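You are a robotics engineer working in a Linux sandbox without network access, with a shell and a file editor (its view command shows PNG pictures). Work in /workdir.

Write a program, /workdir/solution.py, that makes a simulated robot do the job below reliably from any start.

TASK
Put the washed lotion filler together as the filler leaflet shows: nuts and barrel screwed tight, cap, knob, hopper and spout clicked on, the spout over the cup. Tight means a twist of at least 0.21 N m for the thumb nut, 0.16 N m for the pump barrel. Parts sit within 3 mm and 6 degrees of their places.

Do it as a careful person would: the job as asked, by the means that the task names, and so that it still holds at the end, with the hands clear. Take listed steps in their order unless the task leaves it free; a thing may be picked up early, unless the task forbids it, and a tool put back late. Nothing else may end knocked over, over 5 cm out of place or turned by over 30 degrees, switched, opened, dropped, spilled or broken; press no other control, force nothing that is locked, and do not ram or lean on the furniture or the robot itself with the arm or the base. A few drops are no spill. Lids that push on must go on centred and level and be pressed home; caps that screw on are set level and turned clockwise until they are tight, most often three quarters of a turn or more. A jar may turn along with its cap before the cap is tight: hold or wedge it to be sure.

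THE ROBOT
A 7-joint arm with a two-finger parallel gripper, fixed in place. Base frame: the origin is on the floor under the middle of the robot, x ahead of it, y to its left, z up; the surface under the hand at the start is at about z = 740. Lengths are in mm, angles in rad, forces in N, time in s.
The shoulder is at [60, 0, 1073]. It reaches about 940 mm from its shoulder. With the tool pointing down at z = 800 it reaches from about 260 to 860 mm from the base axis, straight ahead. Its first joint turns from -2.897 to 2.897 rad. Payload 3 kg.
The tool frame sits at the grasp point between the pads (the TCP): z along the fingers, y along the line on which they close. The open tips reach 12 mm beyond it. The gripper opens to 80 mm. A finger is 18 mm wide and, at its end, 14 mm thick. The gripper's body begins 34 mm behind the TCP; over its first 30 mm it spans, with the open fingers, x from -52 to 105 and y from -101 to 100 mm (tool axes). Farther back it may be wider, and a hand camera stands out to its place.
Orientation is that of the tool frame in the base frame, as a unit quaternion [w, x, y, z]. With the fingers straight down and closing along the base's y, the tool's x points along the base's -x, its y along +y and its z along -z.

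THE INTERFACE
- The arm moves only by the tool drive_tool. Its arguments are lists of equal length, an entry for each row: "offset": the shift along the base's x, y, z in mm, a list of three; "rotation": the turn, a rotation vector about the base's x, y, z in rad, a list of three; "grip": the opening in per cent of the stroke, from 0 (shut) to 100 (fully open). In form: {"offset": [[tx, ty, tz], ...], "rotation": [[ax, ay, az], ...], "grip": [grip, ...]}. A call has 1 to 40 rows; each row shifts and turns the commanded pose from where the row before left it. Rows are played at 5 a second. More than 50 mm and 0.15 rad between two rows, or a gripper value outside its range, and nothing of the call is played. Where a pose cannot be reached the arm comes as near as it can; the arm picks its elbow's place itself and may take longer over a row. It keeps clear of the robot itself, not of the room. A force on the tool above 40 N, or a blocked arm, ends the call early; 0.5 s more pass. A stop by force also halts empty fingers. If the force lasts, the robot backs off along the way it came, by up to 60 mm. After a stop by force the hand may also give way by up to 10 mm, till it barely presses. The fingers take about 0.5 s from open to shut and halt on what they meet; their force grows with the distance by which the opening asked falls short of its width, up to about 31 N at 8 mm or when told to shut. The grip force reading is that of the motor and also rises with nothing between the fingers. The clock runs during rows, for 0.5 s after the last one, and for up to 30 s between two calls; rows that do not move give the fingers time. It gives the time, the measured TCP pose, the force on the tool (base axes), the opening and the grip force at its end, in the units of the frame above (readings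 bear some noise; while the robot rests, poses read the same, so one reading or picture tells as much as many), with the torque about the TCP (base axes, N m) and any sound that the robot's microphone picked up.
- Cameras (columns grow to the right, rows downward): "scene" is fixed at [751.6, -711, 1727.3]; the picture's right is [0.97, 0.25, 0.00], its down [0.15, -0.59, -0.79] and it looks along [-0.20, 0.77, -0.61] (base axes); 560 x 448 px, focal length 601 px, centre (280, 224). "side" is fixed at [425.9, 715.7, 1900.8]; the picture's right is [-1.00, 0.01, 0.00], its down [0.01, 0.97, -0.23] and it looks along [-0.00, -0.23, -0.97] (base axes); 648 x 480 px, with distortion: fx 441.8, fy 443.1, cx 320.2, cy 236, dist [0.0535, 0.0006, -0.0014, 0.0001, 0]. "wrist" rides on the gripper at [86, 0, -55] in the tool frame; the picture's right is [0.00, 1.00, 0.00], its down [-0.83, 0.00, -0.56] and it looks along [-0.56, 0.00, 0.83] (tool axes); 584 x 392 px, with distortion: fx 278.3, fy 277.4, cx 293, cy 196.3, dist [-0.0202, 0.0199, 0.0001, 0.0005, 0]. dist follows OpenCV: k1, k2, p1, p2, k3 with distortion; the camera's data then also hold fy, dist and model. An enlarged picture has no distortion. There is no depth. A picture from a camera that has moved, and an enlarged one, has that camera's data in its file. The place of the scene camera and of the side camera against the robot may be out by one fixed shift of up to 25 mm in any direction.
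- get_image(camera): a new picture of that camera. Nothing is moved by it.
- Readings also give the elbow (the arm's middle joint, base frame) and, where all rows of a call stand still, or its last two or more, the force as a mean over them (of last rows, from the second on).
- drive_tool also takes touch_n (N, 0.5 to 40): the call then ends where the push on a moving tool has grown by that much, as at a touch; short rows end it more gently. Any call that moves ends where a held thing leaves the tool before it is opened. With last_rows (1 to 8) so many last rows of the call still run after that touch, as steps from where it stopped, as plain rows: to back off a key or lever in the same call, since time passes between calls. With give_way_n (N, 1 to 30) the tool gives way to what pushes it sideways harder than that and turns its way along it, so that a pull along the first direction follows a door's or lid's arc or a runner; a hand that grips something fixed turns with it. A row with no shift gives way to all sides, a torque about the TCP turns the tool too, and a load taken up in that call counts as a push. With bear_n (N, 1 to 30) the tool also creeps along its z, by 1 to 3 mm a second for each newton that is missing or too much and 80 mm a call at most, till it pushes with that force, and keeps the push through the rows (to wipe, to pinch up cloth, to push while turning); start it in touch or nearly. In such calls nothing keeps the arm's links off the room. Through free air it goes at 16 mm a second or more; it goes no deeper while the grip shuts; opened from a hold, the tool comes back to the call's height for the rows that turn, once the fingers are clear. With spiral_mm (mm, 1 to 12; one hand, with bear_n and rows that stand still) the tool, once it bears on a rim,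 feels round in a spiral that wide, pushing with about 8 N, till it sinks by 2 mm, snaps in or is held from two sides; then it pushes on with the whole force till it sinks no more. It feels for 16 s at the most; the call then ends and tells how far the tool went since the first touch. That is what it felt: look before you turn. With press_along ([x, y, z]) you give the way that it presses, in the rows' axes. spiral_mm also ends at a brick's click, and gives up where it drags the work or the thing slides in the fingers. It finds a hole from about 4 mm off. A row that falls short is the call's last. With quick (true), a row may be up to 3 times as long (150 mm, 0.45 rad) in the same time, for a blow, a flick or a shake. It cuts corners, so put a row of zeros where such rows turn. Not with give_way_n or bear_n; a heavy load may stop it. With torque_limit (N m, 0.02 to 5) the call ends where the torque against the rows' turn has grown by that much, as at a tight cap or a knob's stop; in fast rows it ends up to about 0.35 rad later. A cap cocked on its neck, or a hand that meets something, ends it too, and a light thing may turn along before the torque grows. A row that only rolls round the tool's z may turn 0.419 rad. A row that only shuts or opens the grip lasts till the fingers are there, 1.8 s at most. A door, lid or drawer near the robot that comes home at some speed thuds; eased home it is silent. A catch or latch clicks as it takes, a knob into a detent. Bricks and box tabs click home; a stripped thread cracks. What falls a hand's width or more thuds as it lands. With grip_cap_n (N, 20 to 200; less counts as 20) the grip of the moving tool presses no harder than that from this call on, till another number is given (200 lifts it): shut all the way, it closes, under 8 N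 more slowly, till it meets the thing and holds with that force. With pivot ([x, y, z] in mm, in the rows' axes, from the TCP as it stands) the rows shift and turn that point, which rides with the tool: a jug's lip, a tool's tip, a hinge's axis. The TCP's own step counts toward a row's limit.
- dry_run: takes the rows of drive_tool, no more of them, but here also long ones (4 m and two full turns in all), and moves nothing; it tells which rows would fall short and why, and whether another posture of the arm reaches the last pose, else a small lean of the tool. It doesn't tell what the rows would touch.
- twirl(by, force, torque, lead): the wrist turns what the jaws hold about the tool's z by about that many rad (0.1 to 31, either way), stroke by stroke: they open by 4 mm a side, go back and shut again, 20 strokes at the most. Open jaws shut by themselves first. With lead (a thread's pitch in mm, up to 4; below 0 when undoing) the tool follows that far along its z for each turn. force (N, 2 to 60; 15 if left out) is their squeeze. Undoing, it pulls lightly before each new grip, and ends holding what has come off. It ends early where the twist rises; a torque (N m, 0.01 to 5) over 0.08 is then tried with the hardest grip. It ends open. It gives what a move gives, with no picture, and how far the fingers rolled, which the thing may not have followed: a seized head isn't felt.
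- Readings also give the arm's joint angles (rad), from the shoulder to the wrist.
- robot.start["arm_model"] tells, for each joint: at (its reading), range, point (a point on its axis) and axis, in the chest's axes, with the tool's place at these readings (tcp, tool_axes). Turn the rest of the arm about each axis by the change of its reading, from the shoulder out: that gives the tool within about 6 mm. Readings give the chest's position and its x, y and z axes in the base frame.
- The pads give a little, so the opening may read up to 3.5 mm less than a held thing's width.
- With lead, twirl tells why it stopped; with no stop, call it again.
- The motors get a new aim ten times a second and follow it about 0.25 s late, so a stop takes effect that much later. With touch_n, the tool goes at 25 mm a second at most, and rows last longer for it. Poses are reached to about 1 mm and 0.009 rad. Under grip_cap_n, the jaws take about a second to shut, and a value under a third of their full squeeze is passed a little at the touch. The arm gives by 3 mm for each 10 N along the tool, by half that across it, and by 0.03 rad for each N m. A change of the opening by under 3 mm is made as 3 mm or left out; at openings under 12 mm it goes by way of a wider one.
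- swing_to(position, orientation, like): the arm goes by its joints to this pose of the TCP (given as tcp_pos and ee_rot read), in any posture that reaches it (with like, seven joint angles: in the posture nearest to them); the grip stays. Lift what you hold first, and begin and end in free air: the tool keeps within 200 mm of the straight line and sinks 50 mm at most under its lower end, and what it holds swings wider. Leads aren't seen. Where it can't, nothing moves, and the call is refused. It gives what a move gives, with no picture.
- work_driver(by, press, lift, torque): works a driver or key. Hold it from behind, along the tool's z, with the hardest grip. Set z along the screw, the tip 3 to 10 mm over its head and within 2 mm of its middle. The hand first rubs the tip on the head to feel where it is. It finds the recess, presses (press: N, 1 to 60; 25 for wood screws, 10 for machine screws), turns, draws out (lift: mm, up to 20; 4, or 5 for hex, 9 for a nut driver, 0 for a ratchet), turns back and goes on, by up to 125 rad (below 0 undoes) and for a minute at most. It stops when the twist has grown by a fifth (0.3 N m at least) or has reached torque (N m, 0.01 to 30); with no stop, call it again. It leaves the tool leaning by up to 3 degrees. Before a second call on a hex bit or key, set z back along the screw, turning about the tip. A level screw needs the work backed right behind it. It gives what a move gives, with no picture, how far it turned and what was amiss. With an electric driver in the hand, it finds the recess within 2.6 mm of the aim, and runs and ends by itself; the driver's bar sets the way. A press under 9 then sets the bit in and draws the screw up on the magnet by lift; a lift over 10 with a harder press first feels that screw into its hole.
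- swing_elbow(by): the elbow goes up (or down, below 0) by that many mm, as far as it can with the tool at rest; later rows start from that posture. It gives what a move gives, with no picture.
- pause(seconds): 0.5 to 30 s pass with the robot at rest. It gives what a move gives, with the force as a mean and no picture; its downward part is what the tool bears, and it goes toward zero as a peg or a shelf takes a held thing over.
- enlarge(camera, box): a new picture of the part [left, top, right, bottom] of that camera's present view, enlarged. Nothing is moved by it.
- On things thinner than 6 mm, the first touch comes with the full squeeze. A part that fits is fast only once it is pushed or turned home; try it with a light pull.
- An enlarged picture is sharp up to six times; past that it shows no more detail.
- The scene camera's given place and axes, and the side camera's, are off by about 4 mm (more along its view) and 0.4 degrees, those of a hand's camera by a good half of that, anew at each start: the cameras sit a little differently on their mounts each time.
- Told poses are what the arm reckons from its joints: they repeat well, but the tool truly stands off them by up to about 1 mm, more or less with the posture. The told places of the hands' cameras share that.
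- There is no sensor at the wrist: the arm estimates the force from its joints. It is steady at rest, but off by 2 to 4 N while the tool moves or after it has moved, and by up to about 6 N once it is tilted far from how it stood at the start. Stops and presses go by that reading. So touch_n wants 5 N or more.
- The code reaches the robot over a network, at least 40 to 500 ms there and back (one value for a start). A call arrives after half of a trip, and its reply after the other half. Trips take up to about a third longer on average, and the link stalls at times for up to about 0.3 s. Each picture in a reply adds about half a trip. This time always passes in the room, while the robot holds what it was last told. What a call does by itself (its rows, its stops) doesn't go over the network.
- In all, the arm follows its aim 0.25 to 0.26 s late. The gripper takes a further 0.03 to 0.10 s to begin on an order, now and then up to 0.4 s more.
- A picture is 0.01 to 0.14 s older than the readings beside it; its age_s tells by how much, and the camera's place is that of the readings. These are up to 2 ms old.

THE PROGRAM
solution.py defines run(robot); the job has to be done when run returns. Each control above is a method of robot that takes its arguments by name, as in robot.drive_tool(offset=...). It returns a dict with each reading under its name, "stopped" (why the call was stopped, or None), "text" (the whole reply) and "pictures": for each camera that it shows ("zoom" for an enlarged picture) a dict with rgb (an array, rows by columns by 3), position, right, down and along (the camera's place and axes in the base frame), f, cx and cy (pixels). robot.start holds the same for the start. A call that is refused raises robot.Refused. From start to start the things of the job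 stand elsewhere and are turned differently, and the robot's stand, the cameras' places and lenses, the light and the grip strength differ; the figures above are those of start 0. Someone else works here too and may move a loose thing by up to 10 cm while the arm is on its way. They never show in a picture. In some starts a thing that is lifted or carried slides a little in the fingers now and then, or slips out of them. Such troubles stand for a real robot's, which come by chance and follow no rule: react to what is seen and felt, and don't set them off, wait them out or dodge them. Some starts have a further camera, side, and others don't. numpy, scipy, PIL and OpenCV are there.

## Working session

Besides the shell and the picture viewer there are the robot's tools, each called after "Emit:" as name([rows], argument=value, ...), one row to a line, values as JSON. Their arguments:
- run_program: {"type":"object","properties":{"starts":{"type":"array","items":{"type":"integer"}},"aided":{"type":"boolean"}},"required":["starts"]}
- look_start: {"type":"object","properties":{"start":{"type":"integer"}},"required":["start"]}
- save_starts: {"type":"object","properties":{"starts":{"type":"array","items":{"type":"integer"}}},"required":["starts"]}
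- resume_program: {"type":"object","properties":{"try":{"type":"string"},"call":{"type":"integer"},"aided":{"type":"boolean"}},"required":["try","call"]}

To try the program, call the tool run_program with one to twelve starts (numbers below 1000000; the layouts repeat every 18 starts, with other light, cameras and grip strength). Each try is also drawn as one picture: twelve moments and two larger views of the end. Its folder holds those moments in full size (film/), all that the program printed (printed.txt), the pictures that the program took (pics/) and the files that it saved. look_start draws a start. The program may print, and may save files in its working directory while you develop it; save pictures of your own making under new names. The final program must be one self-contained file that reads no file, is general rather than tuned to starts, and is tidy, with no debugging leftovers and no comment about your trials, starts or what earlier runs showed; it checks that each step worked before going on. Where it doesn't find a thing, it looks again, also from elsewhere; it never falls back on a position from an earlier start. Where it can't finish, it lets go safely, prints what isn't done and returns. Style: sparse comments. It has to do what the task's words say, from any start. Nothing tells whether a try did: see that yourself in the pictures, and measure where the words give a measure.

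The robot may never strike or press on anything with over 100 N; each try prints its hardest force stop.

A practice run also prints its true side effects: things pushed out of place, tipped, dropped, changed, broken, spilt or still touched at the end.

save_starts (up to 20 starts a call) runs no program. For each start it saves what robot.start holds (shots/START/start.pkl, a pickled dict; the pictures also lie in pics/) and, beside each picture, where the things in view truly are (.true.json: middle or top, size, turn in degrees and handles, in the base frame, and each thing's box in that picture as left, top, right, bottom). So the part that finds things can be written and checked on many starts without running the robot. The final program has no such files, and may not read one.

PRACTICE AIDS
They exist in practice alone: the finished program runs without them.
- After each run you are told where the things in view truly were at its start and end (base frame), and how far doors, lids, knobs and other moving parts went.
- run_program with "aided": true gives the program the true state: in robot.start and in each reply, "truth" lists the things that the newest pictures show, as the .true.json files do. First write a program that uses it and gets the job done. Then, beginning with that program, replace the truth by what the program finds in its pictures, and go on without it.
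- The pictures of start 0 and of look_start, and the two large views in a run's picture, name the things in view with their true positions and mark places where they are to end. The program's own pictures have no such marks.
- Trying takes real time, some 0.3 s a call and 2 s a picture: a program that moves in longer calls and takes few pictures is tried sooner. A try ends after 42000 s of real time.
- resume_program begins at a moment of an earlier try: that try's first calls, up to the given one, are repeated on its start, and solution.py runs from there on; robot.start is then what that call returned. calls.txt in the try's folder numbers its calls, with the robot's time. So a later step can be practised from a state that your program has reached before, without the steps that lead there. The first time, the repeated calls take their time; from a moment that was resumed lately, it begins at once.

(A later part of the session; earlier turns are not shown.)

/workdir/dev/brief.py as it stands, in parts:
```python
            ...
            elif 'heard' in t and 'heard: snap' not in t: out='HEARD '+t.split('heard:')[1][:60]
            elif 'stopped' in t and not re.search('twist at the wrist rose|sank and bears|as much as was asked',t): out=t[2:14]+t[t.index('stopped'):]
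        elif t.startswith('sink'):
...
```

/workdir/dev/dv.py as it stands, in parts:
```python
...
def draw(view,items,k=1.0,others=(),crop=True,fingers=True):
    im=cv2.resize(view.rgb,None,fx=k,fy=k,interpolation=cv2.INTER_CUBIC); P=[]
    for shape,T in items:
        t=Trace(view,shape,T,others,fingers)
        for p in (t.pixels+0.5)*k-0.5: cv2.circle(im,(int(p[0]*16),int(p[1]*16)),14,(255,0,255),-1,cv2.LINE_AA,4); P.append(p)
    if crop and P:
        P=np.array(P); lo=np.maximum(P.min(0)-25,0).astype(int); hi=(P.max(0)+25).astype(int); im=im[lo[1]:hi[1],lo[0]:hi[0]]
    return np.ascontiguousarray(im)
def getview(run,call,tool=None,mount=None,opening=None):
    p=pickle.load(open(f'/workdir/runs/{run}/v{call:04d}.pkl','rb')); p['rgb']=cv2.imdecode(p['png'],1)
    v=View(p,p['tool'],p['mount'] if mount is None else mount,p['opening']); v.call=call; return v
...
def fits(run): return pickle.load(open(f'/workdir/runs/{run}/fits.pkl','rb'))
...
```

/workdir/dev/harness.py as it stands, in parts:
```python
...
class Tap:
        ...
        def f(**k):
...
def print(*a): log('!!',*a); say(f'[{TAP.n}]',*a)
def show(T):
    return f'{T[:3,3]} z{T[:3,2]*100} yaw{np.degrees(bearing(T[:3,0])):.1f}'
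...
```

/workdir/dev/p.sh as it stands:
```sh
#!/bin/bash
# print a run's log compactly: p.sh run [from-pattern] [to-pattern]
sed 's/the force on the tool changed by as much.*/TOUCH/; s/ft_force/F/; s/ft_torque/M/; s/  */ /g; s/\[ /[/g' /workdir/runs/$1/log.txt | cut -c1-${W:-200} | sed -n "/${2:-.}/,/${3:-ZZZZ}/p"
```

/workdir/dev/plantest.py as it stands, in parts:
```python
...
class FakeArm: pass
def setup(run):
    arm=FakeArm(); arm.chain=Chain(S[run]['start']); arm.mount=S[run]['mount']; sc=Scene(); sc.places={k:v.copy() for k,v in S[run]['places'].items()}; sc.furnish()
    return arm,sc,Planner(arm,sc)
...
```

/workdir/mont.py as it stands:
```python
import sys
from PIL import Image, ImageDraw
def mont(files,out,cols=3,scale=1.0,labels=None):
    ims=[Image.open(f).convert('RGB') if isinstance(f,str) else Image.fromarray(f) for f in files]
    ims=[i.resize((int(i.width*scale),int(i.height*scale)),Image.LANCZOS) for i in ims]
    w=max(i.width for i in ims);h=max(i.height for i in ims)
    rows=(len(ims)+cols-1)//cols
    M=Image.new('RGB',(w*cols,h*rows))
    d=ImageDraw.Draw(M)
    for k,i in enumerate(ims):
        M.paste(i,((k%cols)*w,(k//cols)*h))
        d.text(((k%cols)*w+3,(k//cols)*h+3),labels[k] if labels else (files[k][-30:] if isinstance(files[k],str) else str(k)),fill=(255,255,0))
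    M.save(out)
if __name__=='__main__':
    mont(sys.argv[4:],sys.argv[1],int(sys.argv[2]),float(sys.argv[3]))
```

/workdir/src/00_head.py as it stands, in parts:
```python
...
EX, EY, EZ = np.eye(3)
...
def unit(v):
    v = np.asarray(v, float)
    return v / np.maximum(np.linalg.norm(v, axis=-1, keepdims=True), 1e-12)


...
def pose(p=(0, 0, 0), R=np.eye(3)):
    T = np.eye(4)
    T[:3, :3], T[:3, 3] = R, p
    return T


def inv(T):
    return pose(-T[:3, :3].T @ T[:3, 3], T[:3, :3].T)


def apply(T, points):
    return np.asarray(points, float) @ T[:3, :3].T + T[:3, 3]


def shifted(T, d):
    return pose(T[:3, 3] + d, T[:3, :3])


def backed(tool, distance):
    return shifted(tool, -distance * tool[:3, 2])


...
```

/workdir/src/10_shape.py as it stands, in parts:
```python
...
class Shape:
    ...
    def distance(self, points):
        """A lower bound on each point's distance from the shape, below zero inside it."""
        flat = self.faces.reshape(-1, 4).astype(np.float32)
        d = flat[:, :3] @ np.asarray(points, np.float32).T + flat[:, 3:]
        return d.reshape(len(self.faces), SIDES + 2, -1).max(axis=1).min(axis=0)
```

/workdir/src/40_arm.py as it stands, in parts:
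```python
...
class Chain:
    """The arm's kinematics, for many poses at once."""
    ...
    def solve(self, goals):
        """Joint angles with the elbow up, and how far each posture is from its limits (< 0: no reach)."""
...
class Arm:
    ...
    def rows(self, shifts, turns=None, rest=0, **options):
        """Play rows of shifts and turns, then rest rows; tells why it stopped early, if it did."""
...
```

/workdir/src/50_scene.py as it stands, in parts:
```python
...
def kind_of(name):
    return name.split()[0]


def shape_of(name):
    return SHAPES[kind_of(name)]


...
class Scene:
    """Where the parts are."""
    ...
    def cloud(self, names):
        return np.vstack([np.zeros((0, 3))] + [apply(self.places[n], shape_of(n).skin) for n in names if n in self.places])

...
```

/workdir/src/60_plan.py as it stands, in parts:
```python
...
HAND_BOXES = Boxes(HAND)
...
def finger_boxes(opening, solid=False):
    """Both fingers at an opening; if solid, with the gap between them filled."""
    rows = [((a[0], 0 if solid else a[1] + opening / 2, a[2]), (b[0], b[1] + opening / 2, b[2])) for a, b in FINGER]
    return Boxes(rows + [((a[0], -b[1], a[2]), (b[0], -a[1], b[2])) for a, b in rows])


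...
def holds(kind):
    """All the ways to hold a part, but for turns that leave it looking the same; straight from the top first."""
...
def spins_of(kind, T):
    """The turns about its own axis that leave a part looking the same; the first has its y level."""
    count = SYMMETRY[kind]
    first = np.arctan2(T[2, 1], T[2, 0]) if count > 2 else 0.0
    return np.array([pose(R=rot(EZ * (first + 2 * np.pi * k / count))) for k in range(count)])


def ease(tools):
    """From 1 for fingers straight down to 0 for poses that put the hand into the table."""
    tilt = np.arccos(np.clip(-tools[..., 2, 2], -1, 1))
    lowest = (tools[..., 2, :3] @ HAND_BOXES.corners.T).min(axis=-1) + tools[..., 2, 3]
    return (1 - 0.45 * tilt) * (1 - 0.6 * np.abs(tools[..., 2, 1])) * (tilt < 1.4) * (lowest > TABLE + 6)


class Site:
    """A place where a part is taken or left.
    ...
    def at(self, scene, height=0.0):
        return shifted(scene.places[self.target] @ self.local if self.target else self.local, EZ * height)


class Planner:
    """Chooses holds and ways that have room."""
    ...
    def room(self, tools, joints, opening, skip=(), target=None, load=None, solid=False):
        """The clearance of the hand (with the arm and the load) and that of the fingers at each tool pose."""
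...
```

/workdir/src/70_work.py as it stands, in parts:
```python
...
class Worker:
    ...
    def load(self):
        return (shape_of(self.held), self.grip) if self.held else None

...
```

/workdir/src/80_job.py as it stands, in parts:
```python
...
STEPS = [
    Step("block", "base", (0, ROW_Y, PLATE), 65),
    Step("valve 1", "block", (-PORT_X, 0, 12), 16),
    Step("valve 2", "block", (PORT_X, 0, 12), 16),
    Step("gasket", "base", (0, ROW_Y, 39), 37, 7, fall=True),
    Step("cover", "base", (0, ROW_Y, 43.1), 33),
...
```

Emit:
run_program(starts=[18,19,20,21], aided=true)

```text
start 18: the program ran to its end; ended at 1824 s after 771 calls; force stops 0; side effects: none; picture: runs/029_start18/film.png
truly, at the start (base frame, mm): filler base middle [361.0, 452.0, 777.0], turned -46.0 degrees; valve block middle [213.0, 739.0, 759.0], turned -45.0 degrees; check valve middle [-35.0, 633.0, 759.0], turned 179.0 degrees; check valve middle [46.0, 601.0, 759.0], turned 134.0 degrees; gasket middle [103.0, 629.0, 755.0], turned -45.0 degrees; port cover middle [158.0, 684.0, 766.0], turned -45.0 degrees; piston middle [576.0, 221.0, 812.0], turned -45.0 degrees; dose collar middle [602.0, 112.0, 753.0], turned -135.0 degrees; drip cup middle [415.0, 220.0, 756.0], turned -117.0 degrees; hopper lid middle [501.0, 309.0, 760.0], turned -5.0 degrees; thumb nut middle [74.0, 553.0, 753.0], turned -45.0 degrees; thumb nut middle [213.0, 385.0, 748.0], turned -146.0 degrees; pump barrel middle [647.0, 292.0, 792.0], turned -45.0 degrees; barrel cap middle [498.0, 143.0, 754.0], turned -45.0 degrees; plunger knob middle [534.0, 97.0, 758.0], turned 118.0 degrees; spout middle [657.0, 210.0, 754.0], turned 82.0 degrees
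truly, at the end (base frame, mm): filler base middle [361.0, 451.0, 777.0], turned -46.0 degrees; valve block middle [391.0, 479.0, 765.0], turned -46.0 degrees; check valve middle [428.0, 439.0, 777.0], turned 172.0 degrees; check valve middle [352.0, 518.0, 777.0], turned 116.0 degrees; gasket middle [390.0, 478.0, 781.0], turned -46.0 degrees; port cover middle [390.0, 478.0, 796.0], turned -46.0 degrees; piston middle [390.0, 478.0, 872.0], turned -13.0 degrees; dose collar middle [390.0, 478.0, 902.0], turned -77.0 degrees; drip cup middle [374.0, 388.0, 762.0], turned -23.0 degrees; hopper lid middle [352.0, 518.0, 911.0], turned -96.0 degrees; thumb nut middle [320.0, 551.0, 801.0], turned -63.0 degrees; thumb nut middle [459.0, 407.0, 801.0], turned 140.0 degrees; pump barrel middle [390.0, 478.0, 841.0], turned 23.0 degrees; barrel cap middle [390.0, 478.0, 885.0], turned -4.0 degrees; plunger knob middle [390.0, 478.0, 939.0], turned 164.0 degrees; spout middle [403.0, 415.0, 827.0], turned -47.0 degrees
[99] valve 2: the valve 2 is not where it was
end 771 calls 1824 s, cpu 65

start 19: the program ran to its end; ended at 1623 s after 637 calls; force stops 0; side effects: none; picture: runs/029_start19/film.png
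truly, at the start (base frame, mm): filler base middle [340.0, 535.0, 777.0], turned -162.0 degrees; valve block middle [198.0, 810.0, 759.0], turned -54.0 degrees; check valve middle [-16.0, 746.0, 759.0], turned -96.0 degrees; check valve middle [-8.0, 701.0, 759.0], turned -54.0 degrees; gasket middle [72.0, 718.0, 755.0], turned -54.0 degrees; port cover middle [111.0, 787.0, 766.0], turned 117.0 degrees; piston middle [538.0, 329.0, 812.0], turned -45.0 degrees; dose collar middle [537.0, 243.0, 753.0], turned -168.0 degrees; drip cup middle [401.0, 303.0, 756.0], turned 138.0 degrees; hopper lid middle [448.0, 375.0, 760.0], turned 155.0 degrees; thumb nut middle [32.0, 646.0, 753.0], turned -54.0 degrees; thumb nut middle [87.0, 573.0, 753.0], turned -107.0 degrees; pump barrel middle [571.0, 379.0, 764.0], turned 53.0 degrees; barrel cap middle [460.0, 251.0, 754.0], turned -45.0 degrees; plunger knob middle [603.0, 325.0, 758.0], turned 132.0 degrees; spout middle [643.0, 288.0, 754.0], turned -145.0 degrees
truly, at the end (base frame, mm): filler base middle [340.0, 535.0, 777.0], turned -163.0 degrees; valve block middle [352.0, 498.0, 765.0], turned 17.0 degrees; check valve middle [405.0, 514.0, 777.0], turned -131.0 degrees; check valve middle [300.0, 482.0, 777.0], turned -87.0 degrees; gasket middle [352.0, 497.0, 781.0], turned -163.0 degrees; port cover middle [352.0, 497.0, 796.0], turned -163.0 degrees; piston middle [538.0, 329.0, 812.0], turned -45.0 degrees; dose collar middle [537.0, 243.0, 753.0], turned -168.0 degrees; drip cup middle [401.0, 303.0, 756.0], turned 138.0 degrees; hopper lid middle [448.0, 375.0, 760.0], turned 155.0 degrees; thumb nut middle [447.0, 526.0, 801.0], turned -155.0 degrees; thumb nut middle [257.0, 467.0, 801.0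], turned 166.0 degrees; pump barrel middle [75.0, 773.0, 764.0], turned 111.0 degrees; barrel cap middle [460.0, 251.0, 754.0], turned -45.0 degrees; plunger knob middle [603.0, 325.0, 758.0], turned 132.0 degrees; spout middle [643.0, 288.0, 754.0], turned -145.0 degrees
[428] barrel: the fingers met something beside the barrel
[512] barrel: the barrel is not where it was
[545] barrel: there is no hold on the barrel
[576] barrel: there is no hold on the barrel
[606] barrel: there is no hold on the barrel
[637] barrel: there is no hold on the barrel
[637] Stopped: gave up on the barrel. Not done: barrel, piston, cap, collar, knob, cup, spout, hopper, lid.
end 637 calls 1623 s, cpu 171

start 20: the program ran to its end; ended at 2129 s after 853 calls; force stops 0; side effects: none; picture: runs/029_start20/film.png
truly, at the start (base frame, mm): filler base middle [336.0, 392.0, 777.0], turned -47.0 degrees; valve block middle [257.0, 763.0, 759.0], turned -45.0 degrees; check valve middle [-6.0, 670.0, 759.0], turned -50.0 degrees; check valve middle [90.0, 626.0, 759.0], turned 47.0 degrees; gasket middle [146.0, 653.0, 755.0], turned -45.0 degrees; port cover middle [202.0, 708.0, 766.0], turned -45.0 degrees; piston middle [609.0, 258.0, 812.0], turned -45.0 degrees; dose collar middle [631.0, 185.0, 753.0], turned 137.0 degrees; drip cup middle [452.0, 252.0, 756.0], turned -71.0 degrees; hopper lid middle [540.0, 320.0, 760.0], turned -45.0 degrees; thumb nut middle [129.0, 554.0, 753.0], turned -164.0 degrees; thumb nut middle [207.0, 492.0, 751.0], turned 56.0 degrees; pump barrel middle [672.0, 334.0, 764.0], turned 67.0 degrees; barrel cap middle [543.0, 148.0, 754.0], turned 76.0 degrees; plunger knob middle [620.0, 127.0, 758.0], turned -168.0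 degrees; spout middle [708.0, 283.0, 754.0], turned -179.0 degrees
truly, at the end (base frame, mm): filler base middle [336.0, 392.0, 777.0], turned -47.0 degrees; valve block middle [364.0, 420.0, 765.0], turned -47.0 degrees; check valve middle [327.0, 460.0, 777.0], turned -75.0 degrees; check valve middle [403.0, 380.0, 777.0], turned -4.0 degrees; gasket middle [365.0, 421.0, 781.0], turned -47.0 degrees; port cover middle [365.0, 419.0, 796.0], turned -47.0 degrees; piston middle [365.0, 419.0, 872.0], turned -9.0 degrees; dose collar middle [365.0, 419.0, 902.0], turned -174.0 degrees; drip cup middle [348.0, 327.0, 762.0], turned 35.0 degrees; hopper lid middle [328.0, 459.0, 911.0], turned -107.0 degrees; thumb nut middle [297.0, 492.0, 801.0], turned 169.0 degrees; thumb nut middle [433.0, 347.0, 801.0], turned -21.0 degrees; pump barrel middle [365.0, 419.0, 841.0], turned 14.0 degrees; barrel cap middle [365.0, 419.0, 885.0], turned 39.0 degrees; plunger knob middle [365.0, 419.0, 939.0], turned -119.0 degrees; spout middle [376.0, 357.0, 827.0], turned -50.0 degrees
[280] nut 2: the fingers met something beside the nut 2
[693] spout: the spout is not where it was
end 853 calls 2129 s, cpu 110

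start 21: the program ran to its end; ended at 2013 s after 787 calls; force stops 0; side effects: none; picture: runs/029_start21/film.png
truly, at the start (base frame, mm): filler base middle [405.0, 477.0, 777.0], turned -43.0 degrees; valve block middle [232.0, 771.0, 759.0], turned -45.0 degrees; check valve middle [9.0, 682.0, 759.0], turned 59.0 degrees; check valve middle [45.0, 633.0, 759.0], turned -45.0 degrees; gasket middle [122.0, 661.0, 755.0], turned -45.0 degrees; port cover middle [174.0, 732.0, 766.0], turned 137.0 degrees; piston middle [609.0, 258.0, 812.0], turned -45.0 degrees; dose collar middle [666.0, 165.0, 753.0], turned 88.0 degrees; drip cup middle [455.0, 251.0, 756.0], turned 57.0 degrees; hopper lid middle [540.0, 344.0, 760.0], turned 137.0 degrees; thumb nut middle [91.0, 611.0, 753.0], turned 120.0 degrees; thumb nut middle [250.0, 426.0, 748.0], turned -25.0 degrees; pump barrel middle [696.0, 281.0, 764.0], turned 47.0 degrees; barrel cap middle [531.0, 180.0, 754.0], turned -45.0 degrees; plunger knob middle [623.0, 135.0, 758.0], turned 25.0 degrees; spout middle [750.0, 225.0, 752.0], turned -151.0 degrees
truly, at the end (base frame, mm): filler base middle [405.0, 475.0, 777.0], turned -43.0 degrees; valve block middle [432.0, 504.0, 765.0], turned -43.0 degrees; check valve middle [472.0, 466.0, 777.0], turned 2.0 degrees; check valve middle [391.0, 542.0, 777.0], turned -78.0 degrees; gasket middle [433.0, 504.0, 781.0], turned -43.0 degrees; port cover middle [432.0, 505.0, 796.0], turned -43.0 degrees; piston middle [432.0, 505.0, 872.0], turned -21.0 degrees; dose collar middle [432.0, 505.0, 902.0], turned 129.0 degrees; drip cup middle [422.0, 412.0, 762.0], turned 132.0 degrees; hopper lid middle [540.0, 344.0, 760.0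], turned 137.0 degrees; thumb nut middle [359.0, 572.0, 801.0], turned 108.0 degrees; thumb nut middle [505.0, 436.0, 801.0], turned -103.0 degrees; pump barrel middle [432.0, 505.0, 841.0], turned 27.0 degrees; barrel cap middle [432.0, 505.0, 885.0], turned -7.0 degrees; plunger knob middle [432.0, 505.0, 939.0], turned 72.0 degrees; spout middle [751.0, 225.0, 752.0], turned -151.0 degrees
[630] spout: there is no hold on the spout
[663] spout: there is no hold on the spout
[693] spout: there is no hold on the spout
[725] spout: there is no hold on the spout
[756] spout: there is no hold on the spout
[787] spout: there is no hold on the spout
[787] Stopped: gave up on the spout. Not done: spout, hopper, lid.
end 787 calls 2013 s, cpu 244
```

```bash
cd /workdir && sed -i "s/twist at the wrist rose|sank and bears/twist at the wrist rose|sank and bears|as much as was asked/" dev/brief.py && python3 dev/brief.py 029
```

```text
##### 029_start18 layout 0
 99 valve 2: sight valve 2 [-34.9 632.48 744.97] z[0. 0. 100.] yaw69.0 moved [-0. 0. -0.] score 0.46 seen 1.00
 99 valve 2: !! valve 2: the valve 2 is not where it was
 129 valve 2: survey: stray ['valve 2'] missing [] valve 2 [43.76 583.93 744.99] z[0. 0. 100.] yaw-121.9
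 188 gasket: sink gap 6.79 off [-0.48 0.51] [0.6 -0.9 0.2]
 189 gasket: sink gap 6.79 off [-0.49 0.5 ] [0.5 -0.2 0.6]
 190 gasket: sink gap -2.30 off [0.43 -1.03] [-1.28 -1.02 6.05]
 607 spout: plan spout merit 0.04 via cover [428.77 438.66 792.96]  yaw104.2 [-5.32, 0.53, 21.72], 1.1, 12
    nut 1:38rad nut 2:45rad barrel:12rad cap:17 knob:13 spout:15 hopper:16 lid:13(no) | end 771 calls 1824 s, cpu 65
##### 029_start19 layout 1
 178 cover: sink gap 5.01 off [0.01 -0.13] [1.5 -1.9 -0.5]
 392 barrel: plan barrel merit 0.00 seat None
 392 barrel: plan hopper merit 0.50 via None [36.7 653.89 745.14]  yaw0.0 [0., 0., 102.], 0.0, 12
 416 barrel: plan barrel merit 0.13 via None [211.94 784.2 763.91]  yaw90.0 [0., 0., 62.], 1.85, 12
 428 barrel: !! barrel: the fingers met something beside the barrel
 478 barrel: survey: stray [] missing []
 482 barrel: plan barrel merit 0.08 via None [211.94 784.2 763.91]  yaw90.0 [0., 0., 62.], 1.85, 12
 506 barrel: SHORT (array([0.6 , 1.7 , 106.71]), array([0., -0., -0.])) [1.24 1.2 0.46 0.47 -0.15 1.56 -1.71] elbow: [130.1, 314.9, 1120.1]
     out of reach, approached as far as the arm can: row 6 (row 6: the arm is stretched; short by 31.0 mm and 0.0 rad)
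     joints allow a turn about the tool's z of: [3.84, -1.92]
     chest position: [-0.0, 0.0, 1072.8]
     chest axes: [[1.0, 0.0, 0.0], [0.0, 1.0, 0.0], [0.0, 0.0, 1.0]]
 509 barrel: SHORT (array([-0.14, 4.41, 0.6 ]), array([-0. , -0.01, -0.02])) [1.52 1.02 0.1 0.48 -0.35 1.63 1.53] 0, 312.0, 1169.1]
     out of reach, approached as far as the arm can: row 12 (row 12: the arm is stretched; short by 5.0 mm and 0.017 rad)
     joints allow a turn about the tool's z of: [0.524, -5.236]
     chest position: [-0.1, 0.1, 1072.8]
     chest axes: [[1.0, 0.0001, 0.0], [-0.0001, 1.0, 0.0], [0.0, 0.0, 1.0]]
 512 barrel: sight barrel [118.35 785.81 763.5 ] z[100. 0.74 0. ] yaw90.4 moved [-93.75 1.72 0.68] score 0.15 seen 1.00
 512 barrel: !! barrel: the barrel is not where it was
 514 barrel: SHORT (array([-0.2 , 1.8 , 15.98]), array([0., 0., -0.])) [1.55 1. 0.01 0.56 -0.28 1.58 1.56] lbow: [65.1, 309.9, 1175.0]
     out of reach, approached as far as the arm can: row 9 (row 9: the arm is stretched; short by 16.0 mm and 0.0 rad)
     joints allow a turn about the tool's z of: [0.524, -5.236]
     chest position: [-0.0, 0.0, 1072.8]
     chest axes: [[1.0, 0.0, 0.0], [0.0, 1.0, 0.0], [0.0, 0.0, 1.0]]
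 542 barrel: survey: stray ['barrel'] missing [] barrel [119.19 789.7 763.7 ] z[-93.19 -36.26 -0. ] yaw111.3
 545 barrel: plan barrel merit 0.00 seat None
 545 barrel: !! barrel: there is no hold on the barrel
 573 barrel: survey: stray [] missing []
 576 barrel: plan barrel merit 0.00 seat None
 576 barrel: !! barrel: there is no hold on the barrel
 603 barrel: survey: stray [] missing []
 606 barrel: plan barrel merit 0.00 seat None
 606 barrel: !! barrel: there is no hold on the barrel
 634 barrel: survey: stray [] missing []
 637 barrel: plan barrel merit 0.00 seat None
 637 barrel: !! barrel: there is no hold on the barrel
 637 barrel: !! Stopped: gave up on the barrel. Not done: barrel, piston, cap, collar, knob, cup, spout, hopper, lid.
    nut 1:42rad nut 2:40rad | end 637 calls 1623 s, cpu 171
##### 029_start20 layout 2
 37 block: SHORT (array([7.51, 9.56, 0.9 ]), array([-0. , -0. , 0.01])) [1.32 1.01 0.03 0.48 -0.02 1.66 -1.02] 302.1, 1172.0]
     out of reach, approached as far as the arm can: row 15 (row 15: the arm is stretched; short by 12.0 mm and 0.017 rad)
     joints allow a turn about the tool's z of: [3.142, -2.618]
     chest position: [-0.0, -0.1, 1073.1]
     chest axes: [[1.0, -0.0001, 0.0], [0.0001, 1.0, 0.0], [0.0, 0.0, 1.0]]
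 184 cover: sink gap 3.39 off [0.1 -0.01] [0.3 -0.7 0. ]
 185 cover: sink gap 3.29 off [0. -0.01] [1. 0.2 -2.3]
 280 nut 2: !! nut 2: the fingers met something beside the nut 2
 309 nut 2: survey: stray [] missing []
 393 barrel: plan barrel merit 0.00 seat None
 393 barrel: plan piston merit 0.50 via None [76.5 604.61 745.08]  yaw0.0 [0., 0., 128.], 0.0, 12
 418 barrel: plan barrel merit 0.00 seat None
 418 barrel: plan hopper merit 0.50 via None [526.17 220.45 745.08]  yaw0.0 [0., 0., 102.], 0.0, 12
 659 spout: plan spout merit 0.14 via cover [403.04 380.14 793.1 ]  yaw103.4 [-4.36, 0.44, 23.09], 0.82, 12
 683 spout: sink gap 10.29 off [0.1 0.38] [2.8 0.5 -1.4]
 693 spout: sight spout [402.9 381.83 796.43] z[2.3 -4.19 99.89] yaw101.5 moved [-0.13 2.7 0.11] score 0.52 seen 1.00
 693 spout: !! spout: the spout is not where it was
 722 spout: survey: stray [] missing []
 773 spout: confirm spout [-1.48 -0.28 0.64] [0.37 -0.22 -0.22] score 0.64 seen 1.00
    nut 1:38rad nut 2:38rad barrel:12rad cap:16 knob:13 spout:14 hopper:12 lid:14(no) | end 853 calls 2129 s, cpu 110
##### 029_start21 layout 3
 35 block: plan block merit 0.15 seat [0., 0., 22.], 0.0, 4.5
 36 block: SHORT (array([9.35, 12.03, 1.1 ]), array([0. , 0. , 0.02])) [1.38 0.97 -0.06 0.54 0.05 1.63 -0.99] , 301.0, 1182.1]
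     out of reach, approached as far as the arm can: row 14 (row 14: the arm is stretched; short by 15.0 mm and 0.017 rad)
     joints allow a turn about the tool's z of: [3.142, -2.618]
     chest position: [0.0, -0.2, 1073.1]
     chest axes: [[1.0, -0.0001, 0.0], [0.0001, 1.0, 0.0], [0.0, 0.0, 1.0]]
 63 block: sink gap 43.04 off [-0.46 0.5 ] [-1. 2.1 -3.2]
 64 block: sink gap 41.54 off [-0.08 0.66] [-0.5 1.1 0.6]
 166 gasket: confirm gasket [-0.84 -0.16 1.49] [-0.01 0.08 0.02] score 0.58 seen 0.55
 380 barrel: plan barrel merit 0.14 via None [96.09 678.43 763.89]  yaw180.0 [0., 0., 62.], 1.57, 12
 389 barrel: gripped barrel 37.1 27.1 off [0.76 1.25 2.73] [0.57 1.51 5.72]
 585 knob: sink gap 9.42 off [0.31 0.16] [0.5 0. 3.7]
 630 spout: plan spout merit 0.00 seat None
 630 spout: !! spout: there is no hold on the spout
 660 spout: survey: stray [] missing []
 663 spout: plan spout merit 0.00 seat None
 663 spout: !! spout: there is no hold on the spout
 690 spout: survey: stray [] missing []
 693 spout: plan spout merit 0.00 seat None
 693 spout: !! spout: there is no hold on the spout
 722 spout: survey: stray [] missing []
 725 spout: plan spout merit 0.00 seat None
 725 spout: !! spout: there is no hold on the spout
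 753 spout: survey: stray [] missing []
 756 spout: plan spout merit 0.00 seat None
 756 spout: !! spout: there is no hold on the spout
 784 spout: survey: stray [] missing []
 787 spout: plan spout merit 0.00 seat None
 787 spout: !! spout: there is no hold on the spout
 787 spout: !! Stopped: gave up on the spout. Not done: spout, hopper, lid.
    nut 1:38rad nut 2:38rad barrel:12rad cap:13 knob:13 | end 787 calls 2013 s, cpu 244
```

```bash
cd /workdir && for d in runs/029*; do echo $d $(stat -c %y $d/v0004.pkl 2>/dev/null | cut -c12-19) $(ls $d/v*.pkl | wc -l) $(stat -c %y $d/log.txt | cut -c12-19) $(ls -t $d/v*.pkl | tail -1 | xargs stat -c %y | cut -c12-19); done; W=200 dev/p.sh 029_start19 "plan barrel merit 0.13" "not where" | grep -v "^  *chest\|joints allow" | cut -c1-190; W=170 dev/p.sh 029_start20 "mark block" "gripped" | grep -v "chest\|joints allow"
```

```text
runs/029_start18 00:29:52 152 01:18:41 00:29:52
runs/029_start19 00:29:48 137 01:13:41 00:29:48
runs/029_start20 00:29:52 173 01:23:06 00:29:52
runs/029_start21 00:29:54 174 01:21:28 00:29:54
[416 1176s] plan barrel merit 0.13 via None [211.94 784.2 763.91] z[-100. 0. 0.] yaw90.0 (array([0., 0., 62.]), 1.85, 12)
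[419 1204s] travel [579.87 380.79 834.37] top 1082 miss [2.63 0.31] dq 0.04
[420 1204s] sight barrel [614.22 395.82 763.7 ] z[-95.39 -30. -0. ] yaw-72.5 moved [-3.83 2.99 2.15] score 0.87 seen 1.00
[422 1207s] sight barrel [614.28 395.83 763.66] z[-95.4 -29.99 -0. ] yaw-72.5 moved [0.06 0.01 -0.04] score 0.82 seen 1.00
[423 1209s] trim [-0.27 1.49 -0.06] [2.82 1.35 -0.89]
[424 1210s] trim [0.16 0.67 -0.1 ] [-4.41 -1.71 1.35]
[425 1211s] trim [-0.31 0.31 0.06] [3.3 1.59 -1.04]
[428 1217s] !! barrel: the fingers met something beside the barrel
[431 1223s] travel [466.19 310.27 1080. ] top 1080 miss [2.44 0.37] dq 0.01
[433 1229s] travel [-114.61 649.97 1100. ] top 1100 miss [2.32 0.49] dq 0.62
[437 1233s] travel [36.63 658.98 1100. ] top 1103 miss [3.08 0.38] dq 0.54
[441 1238s] travel [185.94 633.27 1100. ] top 1103 miss [2.39 0.55] dq 0.46
[445 1242s] travel [325.46 574.18 1100. ] top 1102 miss [2.6 0.4] dq 0.36
[449 1246s] travel [447.82 484.83 1100. ] top 1103 miss [3.04 0.54] dq 0.26
[453 1250s] travel [546.58 369.94 1100. ] top 1103 miss [3.17 0.4 ] dq 0.15
[457 1254s] travel [616.54 235.54 1100. ] top 1103 miss [2.78 0.22] dq 0.05
[461 1258s] travel [654.01 88.74 1100. ] top 1103 miss [2.21 0.18] dq 0.07
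[465 1263s] travel [657.01 -62.74 1100. ] top 1102 miss [2.36 0.76] dq 0.18
[469 1267s] travel [625.39 -210.91 1100. ] top 1102 miss [3.01 0.39] dq 0.37
[473 1271s] travel [560.82 -347.97 1100. ] top 1103 miss [2.98 0.17] dq 0.48
[477 1275s] travel [466.69 -466.69 1100. ] top 1103 miss [2.28 0.31] dq 0.58
[478 1275s] survey: stray [] missing []
[481 1285s] travel [396.03 -395.93 1080. ] top 1103 miss [2.03 0.74] dq 0.68
[482 1287s] plan barrel merit 0.08 via None [211.94 784.2 763.91] z[-100. 0. 0.] yaw90.0 (array([0., 0., 62.]), 1.85, 12)
[485 1320s] travel [576.28 382.79 835.8 ] top 1082 miss [1.1 0.62] dq 0.34
[486 1320s] sight barrel [615.83 396.83 762.73] z[-95.5 -29.66 -0. ] yaw-72.7 moved [0.1 1.69 -0.97] score 0.87 seen 1.00
[488 1323s] sight barrel [615.84 396.83 762.86] z[-95.52 -29.6 -0. ] yaw-72.8 moved [0.01 0.01 0.12] score 0.84 seen 1.00
[489 1325s] trim [0.41 0.29 -0.14] [-5.02 -1.54 1.5 ]
[490 1326s] trim [0.21 -0.02 -0.06] [2.22 1.52 -0.74]
[492 1330s] gripped barrel 37.0 30.6 off [-0.34 -0.11 1.03] [0.17 -0.42 1.46]
[494 1332s] in hand barrel [-0.02 0.05 0.4 ] [-0.13 -0.29 -0.47] score 0.78 seen 1.00
[497 1346s] travel [150.68 784.25 795.19] top 939 miss [2.46 0.53] dq 0.42
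[498 1346s] in hand barrel [0.02 -0.07 0.04] [0.02 -0.01 0.07] score 0.73 seen 1.00
[499 1348s] trim [-0.85 0.14 0. ] [-0.29 -2.69 0. ]
[500 1349s] trim [-0.35 0.34 0. ] [0.82 -2.7 0. ]
[502 1352s] > drive_tool {'touch_n': 7} | F: [0.7, -2.1, 3.2] opening: 37.0 stopped in row 6: TOUCH
[502 1352s] sink gap -1.09 off [0.15 -0.22] [0.7 -2.1 3.2]
[506 1360s] > drive_tool {} | F: [-0.2, -1.9, 1.4] opening: 50.0 out of reach, approached as far as the arm can: row 6 (row 6: the arm is stretched; short by 31.0 mm and 0.0 rad)
[506 1360s] SHORT (array([0.6 , 1.7 , 106.71]), array([0., -0., -0.])) [1.24 1.2 0.46 0.47 -0.15 1.56 -1.71] elbow: [130.1, 314.9, 1120.1]
out of reach, approached as far as the arm can: row 6 (row 6: the arm is stretched; short by 31.0 mm and 0.0 rad)
chest position: [-0.0, 0.0, 1072.8]
chest axes: [[1.0, 0.0, 0.0], [0.0, 1.0, 0.0], [0.0, 0.0, 1.0]]
[507 1364s] travel [119.97 547. 1080. ] top 1080 miss [0.94 0.29] dq 0.33
[508 1365s] plan barrel merit 0.28 seat (array([0., 0., 62.]), 1.3, 12)
[509 1369s] > drive_tool {} | F: [1.2, -1.3, 1.7] opening: 50.0 out of reach, approached as far as the arm can: row 12 (row 12: the arm is stretched; short by 5.0 mm and 0.017 rad)
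[509 1369s] SHORT (array([-0.14, 4.41, 0.6 ]), array([-0. , -0.01, -0.02])) [1.52 1.02 0.1 0.48 -0.35 1.63 1.53] 0, 312.0, 1169.1]
out of reach, approached as far as the arm can: row 12 (row 12: the arm is stretched; short by 5.0 mm and 0.017 rad)
chest position: [-0.1, 0.1, 1072.8]
chest axes: [[1.0, 0.0001, 0.0], [-0.0001, 1.0, 0.0], [0.0, 0.0, 1.0]]
[511 1380s] travel [130.09 784.05 835.14] top 1080 miss [0.61 0.82] dq 0.07
[512 1380s] sight barrel [118.35 785.81 763.5 ] z[100. 0.74 0. ] yaw90.4 moved [-93.75 1.72 0.68] score 0.15 seen 1.00
[512 1380s] !! barrel: the barrel is not where it was
[33 48s] == mark block cpu 19
[35 73s] travel [-97.24 551.49 1080. ] top 1100 miss [0.79 0.55] dq 0.37
[36 74s] plan block merit 0.84 seat (array([0., 0., 22.]), 0.0, 12)
[37 78s] > drive_tool {} | F: [1.2, 0.8, -0.2] opening: 61.9 out of reach, approached as far as the arm can: row 15 (row 15: the arm is stretched; short by 12.0 mm and 0.
[37 78s] SHORT (array([7.51, 9.56, 0.9 ]), array([-0. , -0. , 0.01])) [1.32 1.01 0.03 0.48 -0.02 1.66 -1.02] 302.1, 1172.0]
out of reach, approached as far as the arm can: row 15 (row 15: the arm is stretched; short by 12.0 mm and 0.017 rad)
[39 90s] travel [255.72 762. 841.89] top 1080 miss [2.95 0.46] dq 0.03
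[40 90s] sight block [256.85 762.51 744.01] z[0. 0. 100.] yaw135.0 moved [1.14 0.51 -0.88] score 0.98 seen 0.79
[42 93s] sight block [256.98 762.51 744.02] z[0. 0. 100.] yaw135.0 moved [0.13 0. 0.02] score 0.96 seen 0.79
[43 96s] trim [-1.44 -0.56 -0. ] [-3.69 3.7 -0.34]
[44 97s] trim [-0.54 0.14 -0. ] [1.85 -1.85 -0.34]
[45 99s] trim [-0.64 -0.16 -0. ] [1.85 -1.85 -0.34]
[47 103s] gripped block 50.0 32.8 off [-0.69 -0.08 2.62] [1.81 0.13 1.91]
```

```bash
cd /workdir && python3 -c "
exec(open('dev/dv.py').read())
ims=[];lab=[]
for run,calls in (('029_start19',[421,423,487,512]),('029_start20',[275,693,773]),('029_start21',[166])):
  F=fits(run)
  for c in calls:
    its=sorted(F,key=lambda f:abs(f[3][-1][0]-c))[0]; v=getview(run,*its[3][-1]); ims.append(draw(v,[(shape_of(its[1]),its[2])],0.8,crop=False)); lab.append(f'{run[4:]} {v.call} {its[1]}')
mont(ims,'/tmp/f.png',4,1.0,lab)
"
```

```text
(no output)
```

View /tmp/f.png

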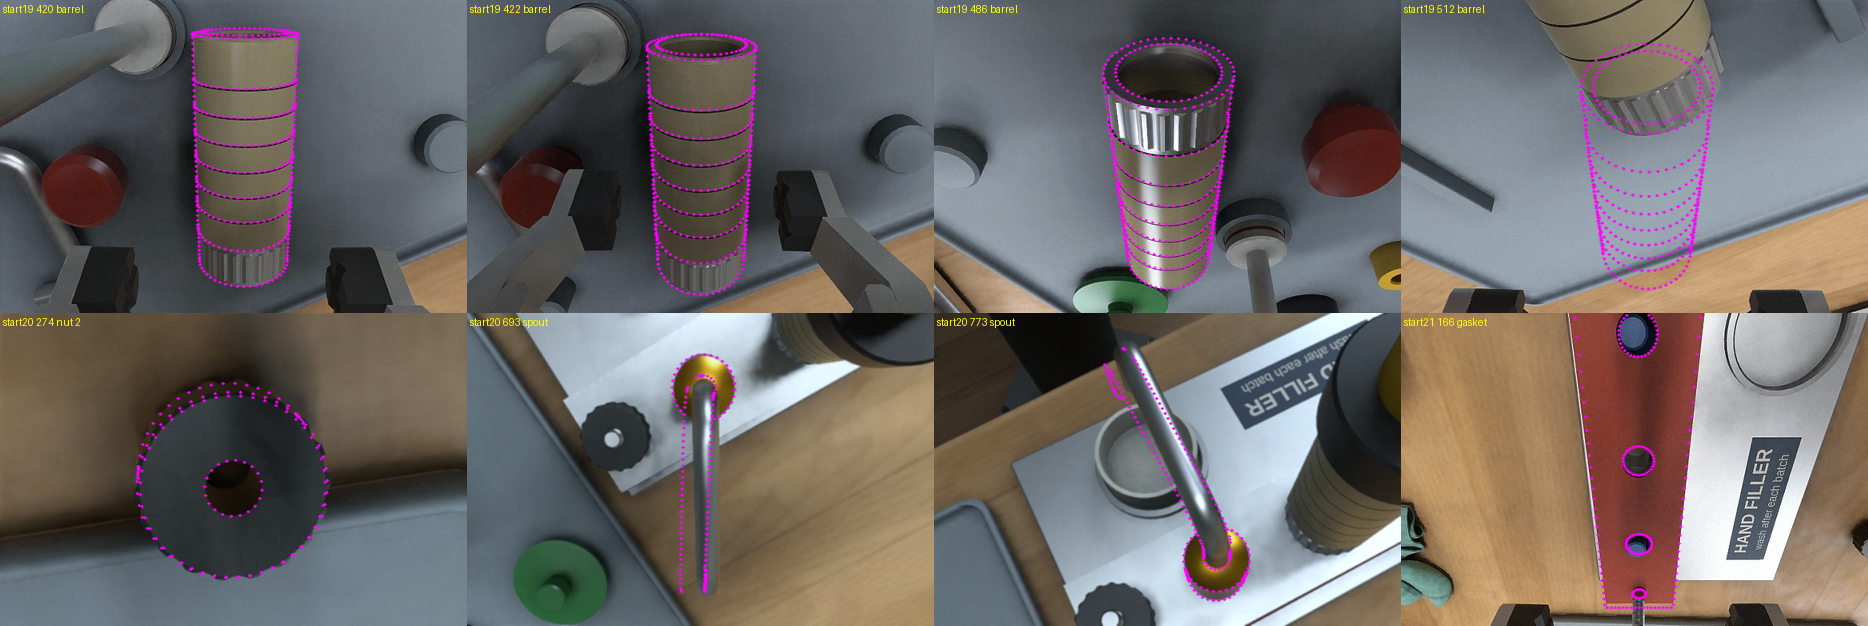

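```bash
cd /workdir && cat > dev/diag.py <<'EOF'
__name__='x'; exec(open('/workdir/dev/plantest.py').read())
import zlib
def frommark(run,step):
    m=pickle.loads(zlib.decompress(pickle.load(open(f'/workdir/runs/{run}/marks.pkl','rb'))[step]))
    arm=FakeArm(); arm.chain=Chain(m['start']); arm.mount=m['arm']['mount']; sc=Scene(); vars(sc).update(m['scene']); arm.tool=m['tool']; arm.joints=m['joints']
    return arm,sc,Planner(arm,sc),[s for s in STEPS if s.name==step][0]
def upto(run,name):
    if run not in S: return frommark(run,name)
    arm,sc,pl=setup(run)
    for st in STEPS:
        if st.name==name: return arm,sc,pl,st
        sc.places[st.name]=st.seat.at(sc)
def diag(run,name,where='here',top=8,flt=lambda h:True,put={}):
    arm,sc,pl,st=upto(run,name); sc.places.update(put); site=Site(sc.places[name],rise=15.) if where=='here' else st.seat; T=site.at(sc,site.rest); rows=[]
    for h in holds(kind_of(name)):
        if not flt(h): continue
        for s in spins_of(kind_of(name),T):
            t=T@s@h.T; e=ease(t)
            if not e: continue
            way=np.array([t,shifted(t,EZ*(site.rise-site.rest+20))]+[backed(t,d) for d in (25,50,75)]); q,r=arm.chain.solve(way); hand,f=pl.room(way,q,h.opening,[name],site.target)
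            R=h.T[:3,:3]; lean=np.arccos(-R[2,2])
            worst=min((HAND_BOXES.distance(apply(inv(t),sc.cloud([n]))),n) for n in sc.places if n!=name); fw=min((finger_boxes(round(h.opening)).distance(apply(inv(t),sc.cloud([n]))),n) for n in sc.places if n!=name)
            rows.append((min(hand.min()/3,f.min(),r.min()*30+1,3)+e,f'p{h.T[:3,3].round()} lean {lean:.2f} tz{t[:3,2]} op{h.opening-h.width:.0f} ease {e:.2f} reach {r.min():.2f} hand {hand.min():.0f} ({worst[1]} {worst[0]:.0f}) fing {f.min():.1f} ({fw[1]} {fw[0]:.0f})'))
    print(run,name,where,show(T),len(rows))
    for r in sorted(rows,key=lambda r:-r[0])[:top]: print('   ',r[1])
def lying(p,z): z=unit(z); return pose(p,np.c_[EZ,np.cross(z,EZ),z])
EOF
cat > /tmp/t.py <<'EOF'
exec(open('/workdir/dev/diag.py').read())
put={'barrel':lying([119.19,789.7,763.7],[-93.19,-36.26,0]),'hopper':pose([36.7,653.9,745])}
diag('029_start19','barrel',top=4,put=put)
diag('029_start19','barrel','seat',top=3,flt=lambda h:-h.T[2,2]<0.3,put=put)
diag('029_start19','barrel',top=5,put={'hopper':put['hopper']},flt=lambda h:-h.T[2,2]>0.1)
diag('029_start21','spout',top=5)
diag('023_start26','spout',top=5)
diag('024_start31','cup','seat',top=4)
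diag('024_start31','spout',top=4)
diag('024_start31','spout','seat',top=4)
a,sc,pl,st=upto('029_start21','spout'); print(a.chain.range.T, a.chain.at)
EOF
python3 /tmp/t.py
```

```text
029_start19 barrel here [119.19 789.7  763.7 ] z[-93.19 -36.26   0.  ] yaw0.0 240
    p[ 0.  0. 62.] lean 1.57 tz[ 0.  0. -1.] op4 ease 1.00 reach 0.52 hand 3 (hopper 3) fing -1.4 (rails -1)
    p[ 0.  0. 62.] lean 1.57 tz[ 0.  0. -1.] op4 ease 1.00 reach 0.52 hand 3 (hopper 3) fing -1.4 (rails -1)
    p[ 0.  0. 62.] lean 1.57 tz[ 0.  0. -1.] op12 ease 1.00 reach 0.52 hand 3 (hopper 3) fing -1.4 (rails -1)
    p[ 0.  0. 62.] lean 1.57 tz[ 0.  0. -1.] op7 ease 1.00 reach 0.52 hand 3 (hopper 3) fing -1.4 (rails -1)
029_start19 barrel seat [352.39 498.22 798.5 ] z[  0.   0. 100.] yaw-162.6 432
    p[ 0.  0. 62.] lean 1.30 tz[-0.04  0.96 -0.27] op12 ease 0.42 reach 0.12 hand 25 (base 25) fing 25.0 (base 25)
    p[ 0.  0. 62.] lean 1.30 tz[-0.29  0.92 -0.27] op12 ease 0.42 reach 0.67 hand 19 (base 25) fing 25.0 (base 25)
    p[ 0.  0. 62.] lean 1.30 tz[-0.52  0.81 -0.27] op12 ease 0.42 reach 0.86 hand 10 (tray 1 24) fing 25.0 (base 25)
029_start19 barrel here [618.05 392.83 761.55] z[-95.35 -30.08   1.79] yaw-80.7 135
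    p[ 0.  0. 45.] lean 1.30 tz[ 0.24  0.08 -0.97] op12 ease 0.89 reach 0.77 hand -18 (piston -18) fing 2.2 (knob 2)
    p[ 0.  0. 45.] lean 1.30 tz[ 0.24  0.08 -0.97] op7 ease 0.89 reach 0.77 hand -18 (piston -18) fing 4.2 (knob 4)
    p[ 0.  0. 45.] lean 1.30 tz[ 0.24  0.08 -0.97] op4 ease 0.89 reach 0.77 hand -18 (piston -18) fing 5.6 (knob 6)
    p[ 0.  0. 45.] lean 1.30 tz[ 0.24  0.08 -0.97] op12 ease 0.89 reach 0.77 hand -18 (piston -18) fing 2.2 (knob 2)
    p[ 0.  0. 45.] lean 1.30 tz[ 0.24  0.08 -0.97] op7 ease 0.89 reach 0.77 hand -18 (piston -18) fing 4.2 (knob 4)
029_start21 spout here [769.71 179.02 751.98] z[31.01 95.07  0.  ] yaw161.9 63
    p[ 6.  1. 19.] lean 1.57 tz[ 0. -0. -1.] op12 ease 1.00 reach 0.69 hand 25 (barrel 25) fing -3.1 (tray 2 -3)
    p[ 6.  1. 19.] lean 1.57 tz[ 0. -0. -1.] op12 ease 1.00 reach -0.08 hand 25 (barrel 25) fing -3.1 (tray 2 -3)
    p[ 6.  1. 19.] lean 1.57 tz[ 0. -0. -1.] op7 ease 1.00 reach 0.69 hand 25 (barrel 25) fing -3.1 (tray 2 -3)
    p[ 6.  1. 19.] lean 1.57 tz[ 0. -0. -1.] op4 ease 1.00 reach 0.69 hand 25 (barrel 25) fing -3.1 (tray 2 -3)
    p[ 6.  1. 19.] lean 1.57 tz[ 0. -0. -1.] op7 ease 1.00 reach -0.08 hand 25 (barrel 25) fing -3.1 (tray 2 -3)
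023_start26 spout here [668.25 309.61 756.9 ] z[ 42.77 -90.39   0.  ] yaw25.3 87
    p[-6.  1. 19.] lean 1.57 tz[ 0.  0. -1.] op4 ease 1.00 reach 0.88 hand 25 (barrel 25) fing -1.4 (rack -1)
    p[-6.  1. 19.] lean 1.57 tz[ 0.  0. -1.] op4 ease 1.00 reach 0.51 hand 25 (barrel 25) fing -1.4 (rack -1)
    p[-6.  1. 21.] lean 1.30 tz[-0.11  0.24 -0.96] op4 ease 0.88 reach 0.86 hand 25 (barrel 25) fing -1.4 (rack -1)
    p[-6.  1. 21.] lean 1.30 tz[-0.11  0.24 -0.96] op4 ease 0.88 reach 0.80 hand 25 (barrel 25) fing -1.4 (rack -1)
    p[-6.  1. 17.] lean 1.85 tz[ 0.12 -0.25 -0.96] op4 ease 0.87 reach 0.19 hand 2 (hopper 14) fing -1.4 (rack -1)
024_start31 cup seat [390.3  614.51 750.91] z[  0.   0. 100.] yaw133.4 648
    p[ 0.  0. 22.] lean 0.45 tz[-0.42 -0.1  -0.9 ] op12 ease 0.80 reach 0.36 hand -3 (barrel 15) fing 8.6 (base 9)
    p[ 0.  0. 22.] lean 0.45 tz[-0.42 -0.1  -0.9 ] op7 ease 0.80 reach 0.36 hand -3 (barrel 15) fing 8.6 (base 9)
    p[ 0.  0. 22.] lean 0.45 tz[-0.42 -0.1  -0.9 ] op4 ease 0.80 reach 0.36 hand -3 (barrel 15) fing 8.6 (base 9)
    p[ 0.  0. 21.] lean 0.25 tz[-0.13 -0.21 -0.97] op12 ease 0.89 reach 0.55 hand -6 (barrel 25) fing 8.6 (base 9)
024_start31 spout here [658.17 259.61 756.9 ] z[-70.16  71.25  -0.  ] yaw-135.4 87
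    p[-6.  1. 19.] lean 1.57 tz[ 0. -0. -1.] op12 ease 1.00 reach 0.85 hand 25 (barrel 25) fing 17.6 (barrel 25)
    p[-6.  1. 19.] lean 1.57 tz[ 0. -0. -1.] op7 ease 1.00 reach 0.85 hand 25 (barrel 25) fing 17.6 (barrel 25)
    p[-6.  1. 19.] lean 1.57 tz[ 0. -0. -1.] op4 ease 1.00 reach 0.85 hand 25 (barrel 25) fing 17.6 (barrel 25)
    p[-6.  1. 19.] lean 1.57 tz[ 0. -0. -1.] op12 ease 1.00 reach 0.97 hand 25 (barrel 25) fing 17.6 (barrel 25)
024_start31 spout seat [335.82 562.97 794.71] z[  0.   0. 100.] yaw133.4 315
    p[  0. -50.  59.] lean 0.25 tz[-0.18 -0.17 -0.97] op12 ease 0.89 reach 0.74 hand 16 (cap 16) fing 25.0 (barrel 25)
    p[  0. -50.  59.] lean 0.25 tz[-0.18 -0.17 -0.97] op7 ease 0.89 reach 0.74 hand 16 (cap 16) fing 25.0 (barrel 25)
    p[  0. -50.  59.] lean 0.25 tz[-0.18 -0.17 -0.97] op4 ease 0.89 reach 0.74 hand 16 (cap 16) fing 25.0 (barrel 25)
    p[  0. -50.  59.] lean 0.25 tz[-0.18 -0.17 -0.97] op12 ease 0.89 reach 0.74 hand 16 (cap 16) fing 25.0 (barrel 25)
[[-2.86 -1.73 -2.86  0.1  -2.86 -0.58 -3.65]
 [ 2.86  1.73  2.86  3.04  2.86  3.12  2.08]] [ 0.28 -0.34  0.    2.49  0.    1.    0.28]
```

```bash
cd /workdir && ls shots/13/pics shots/8/pics && python3 -c "
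from mont import mont
import cv2,glob
ims=[];lab=[]
for s in (13,1,9,4,7,10):
    f=sorted(glob.glob(f'shots/{s}/pics/*scene.png'))[0]; ims.append(cv2.imread(f)[...,::-1].copy()); lab.append(str(s))
mont(ims,'/tmp/f.png',3,1.15,lab)
"
```

```text
shots/13/pics:
000_scene.json
000_scene.png
000_scene.true.json
000_side.json
000_side.png
000_side.true.json
000_wrist.json
000_wrist.png
000_wrist.true.json

shots/8/pics:
000_scene.json
000_scene.png
000_scene.true.json
000_side.json
000_side.png
000_side.true.json
000_wrist.json
000_wrist.png
000_wrist.true.json
```

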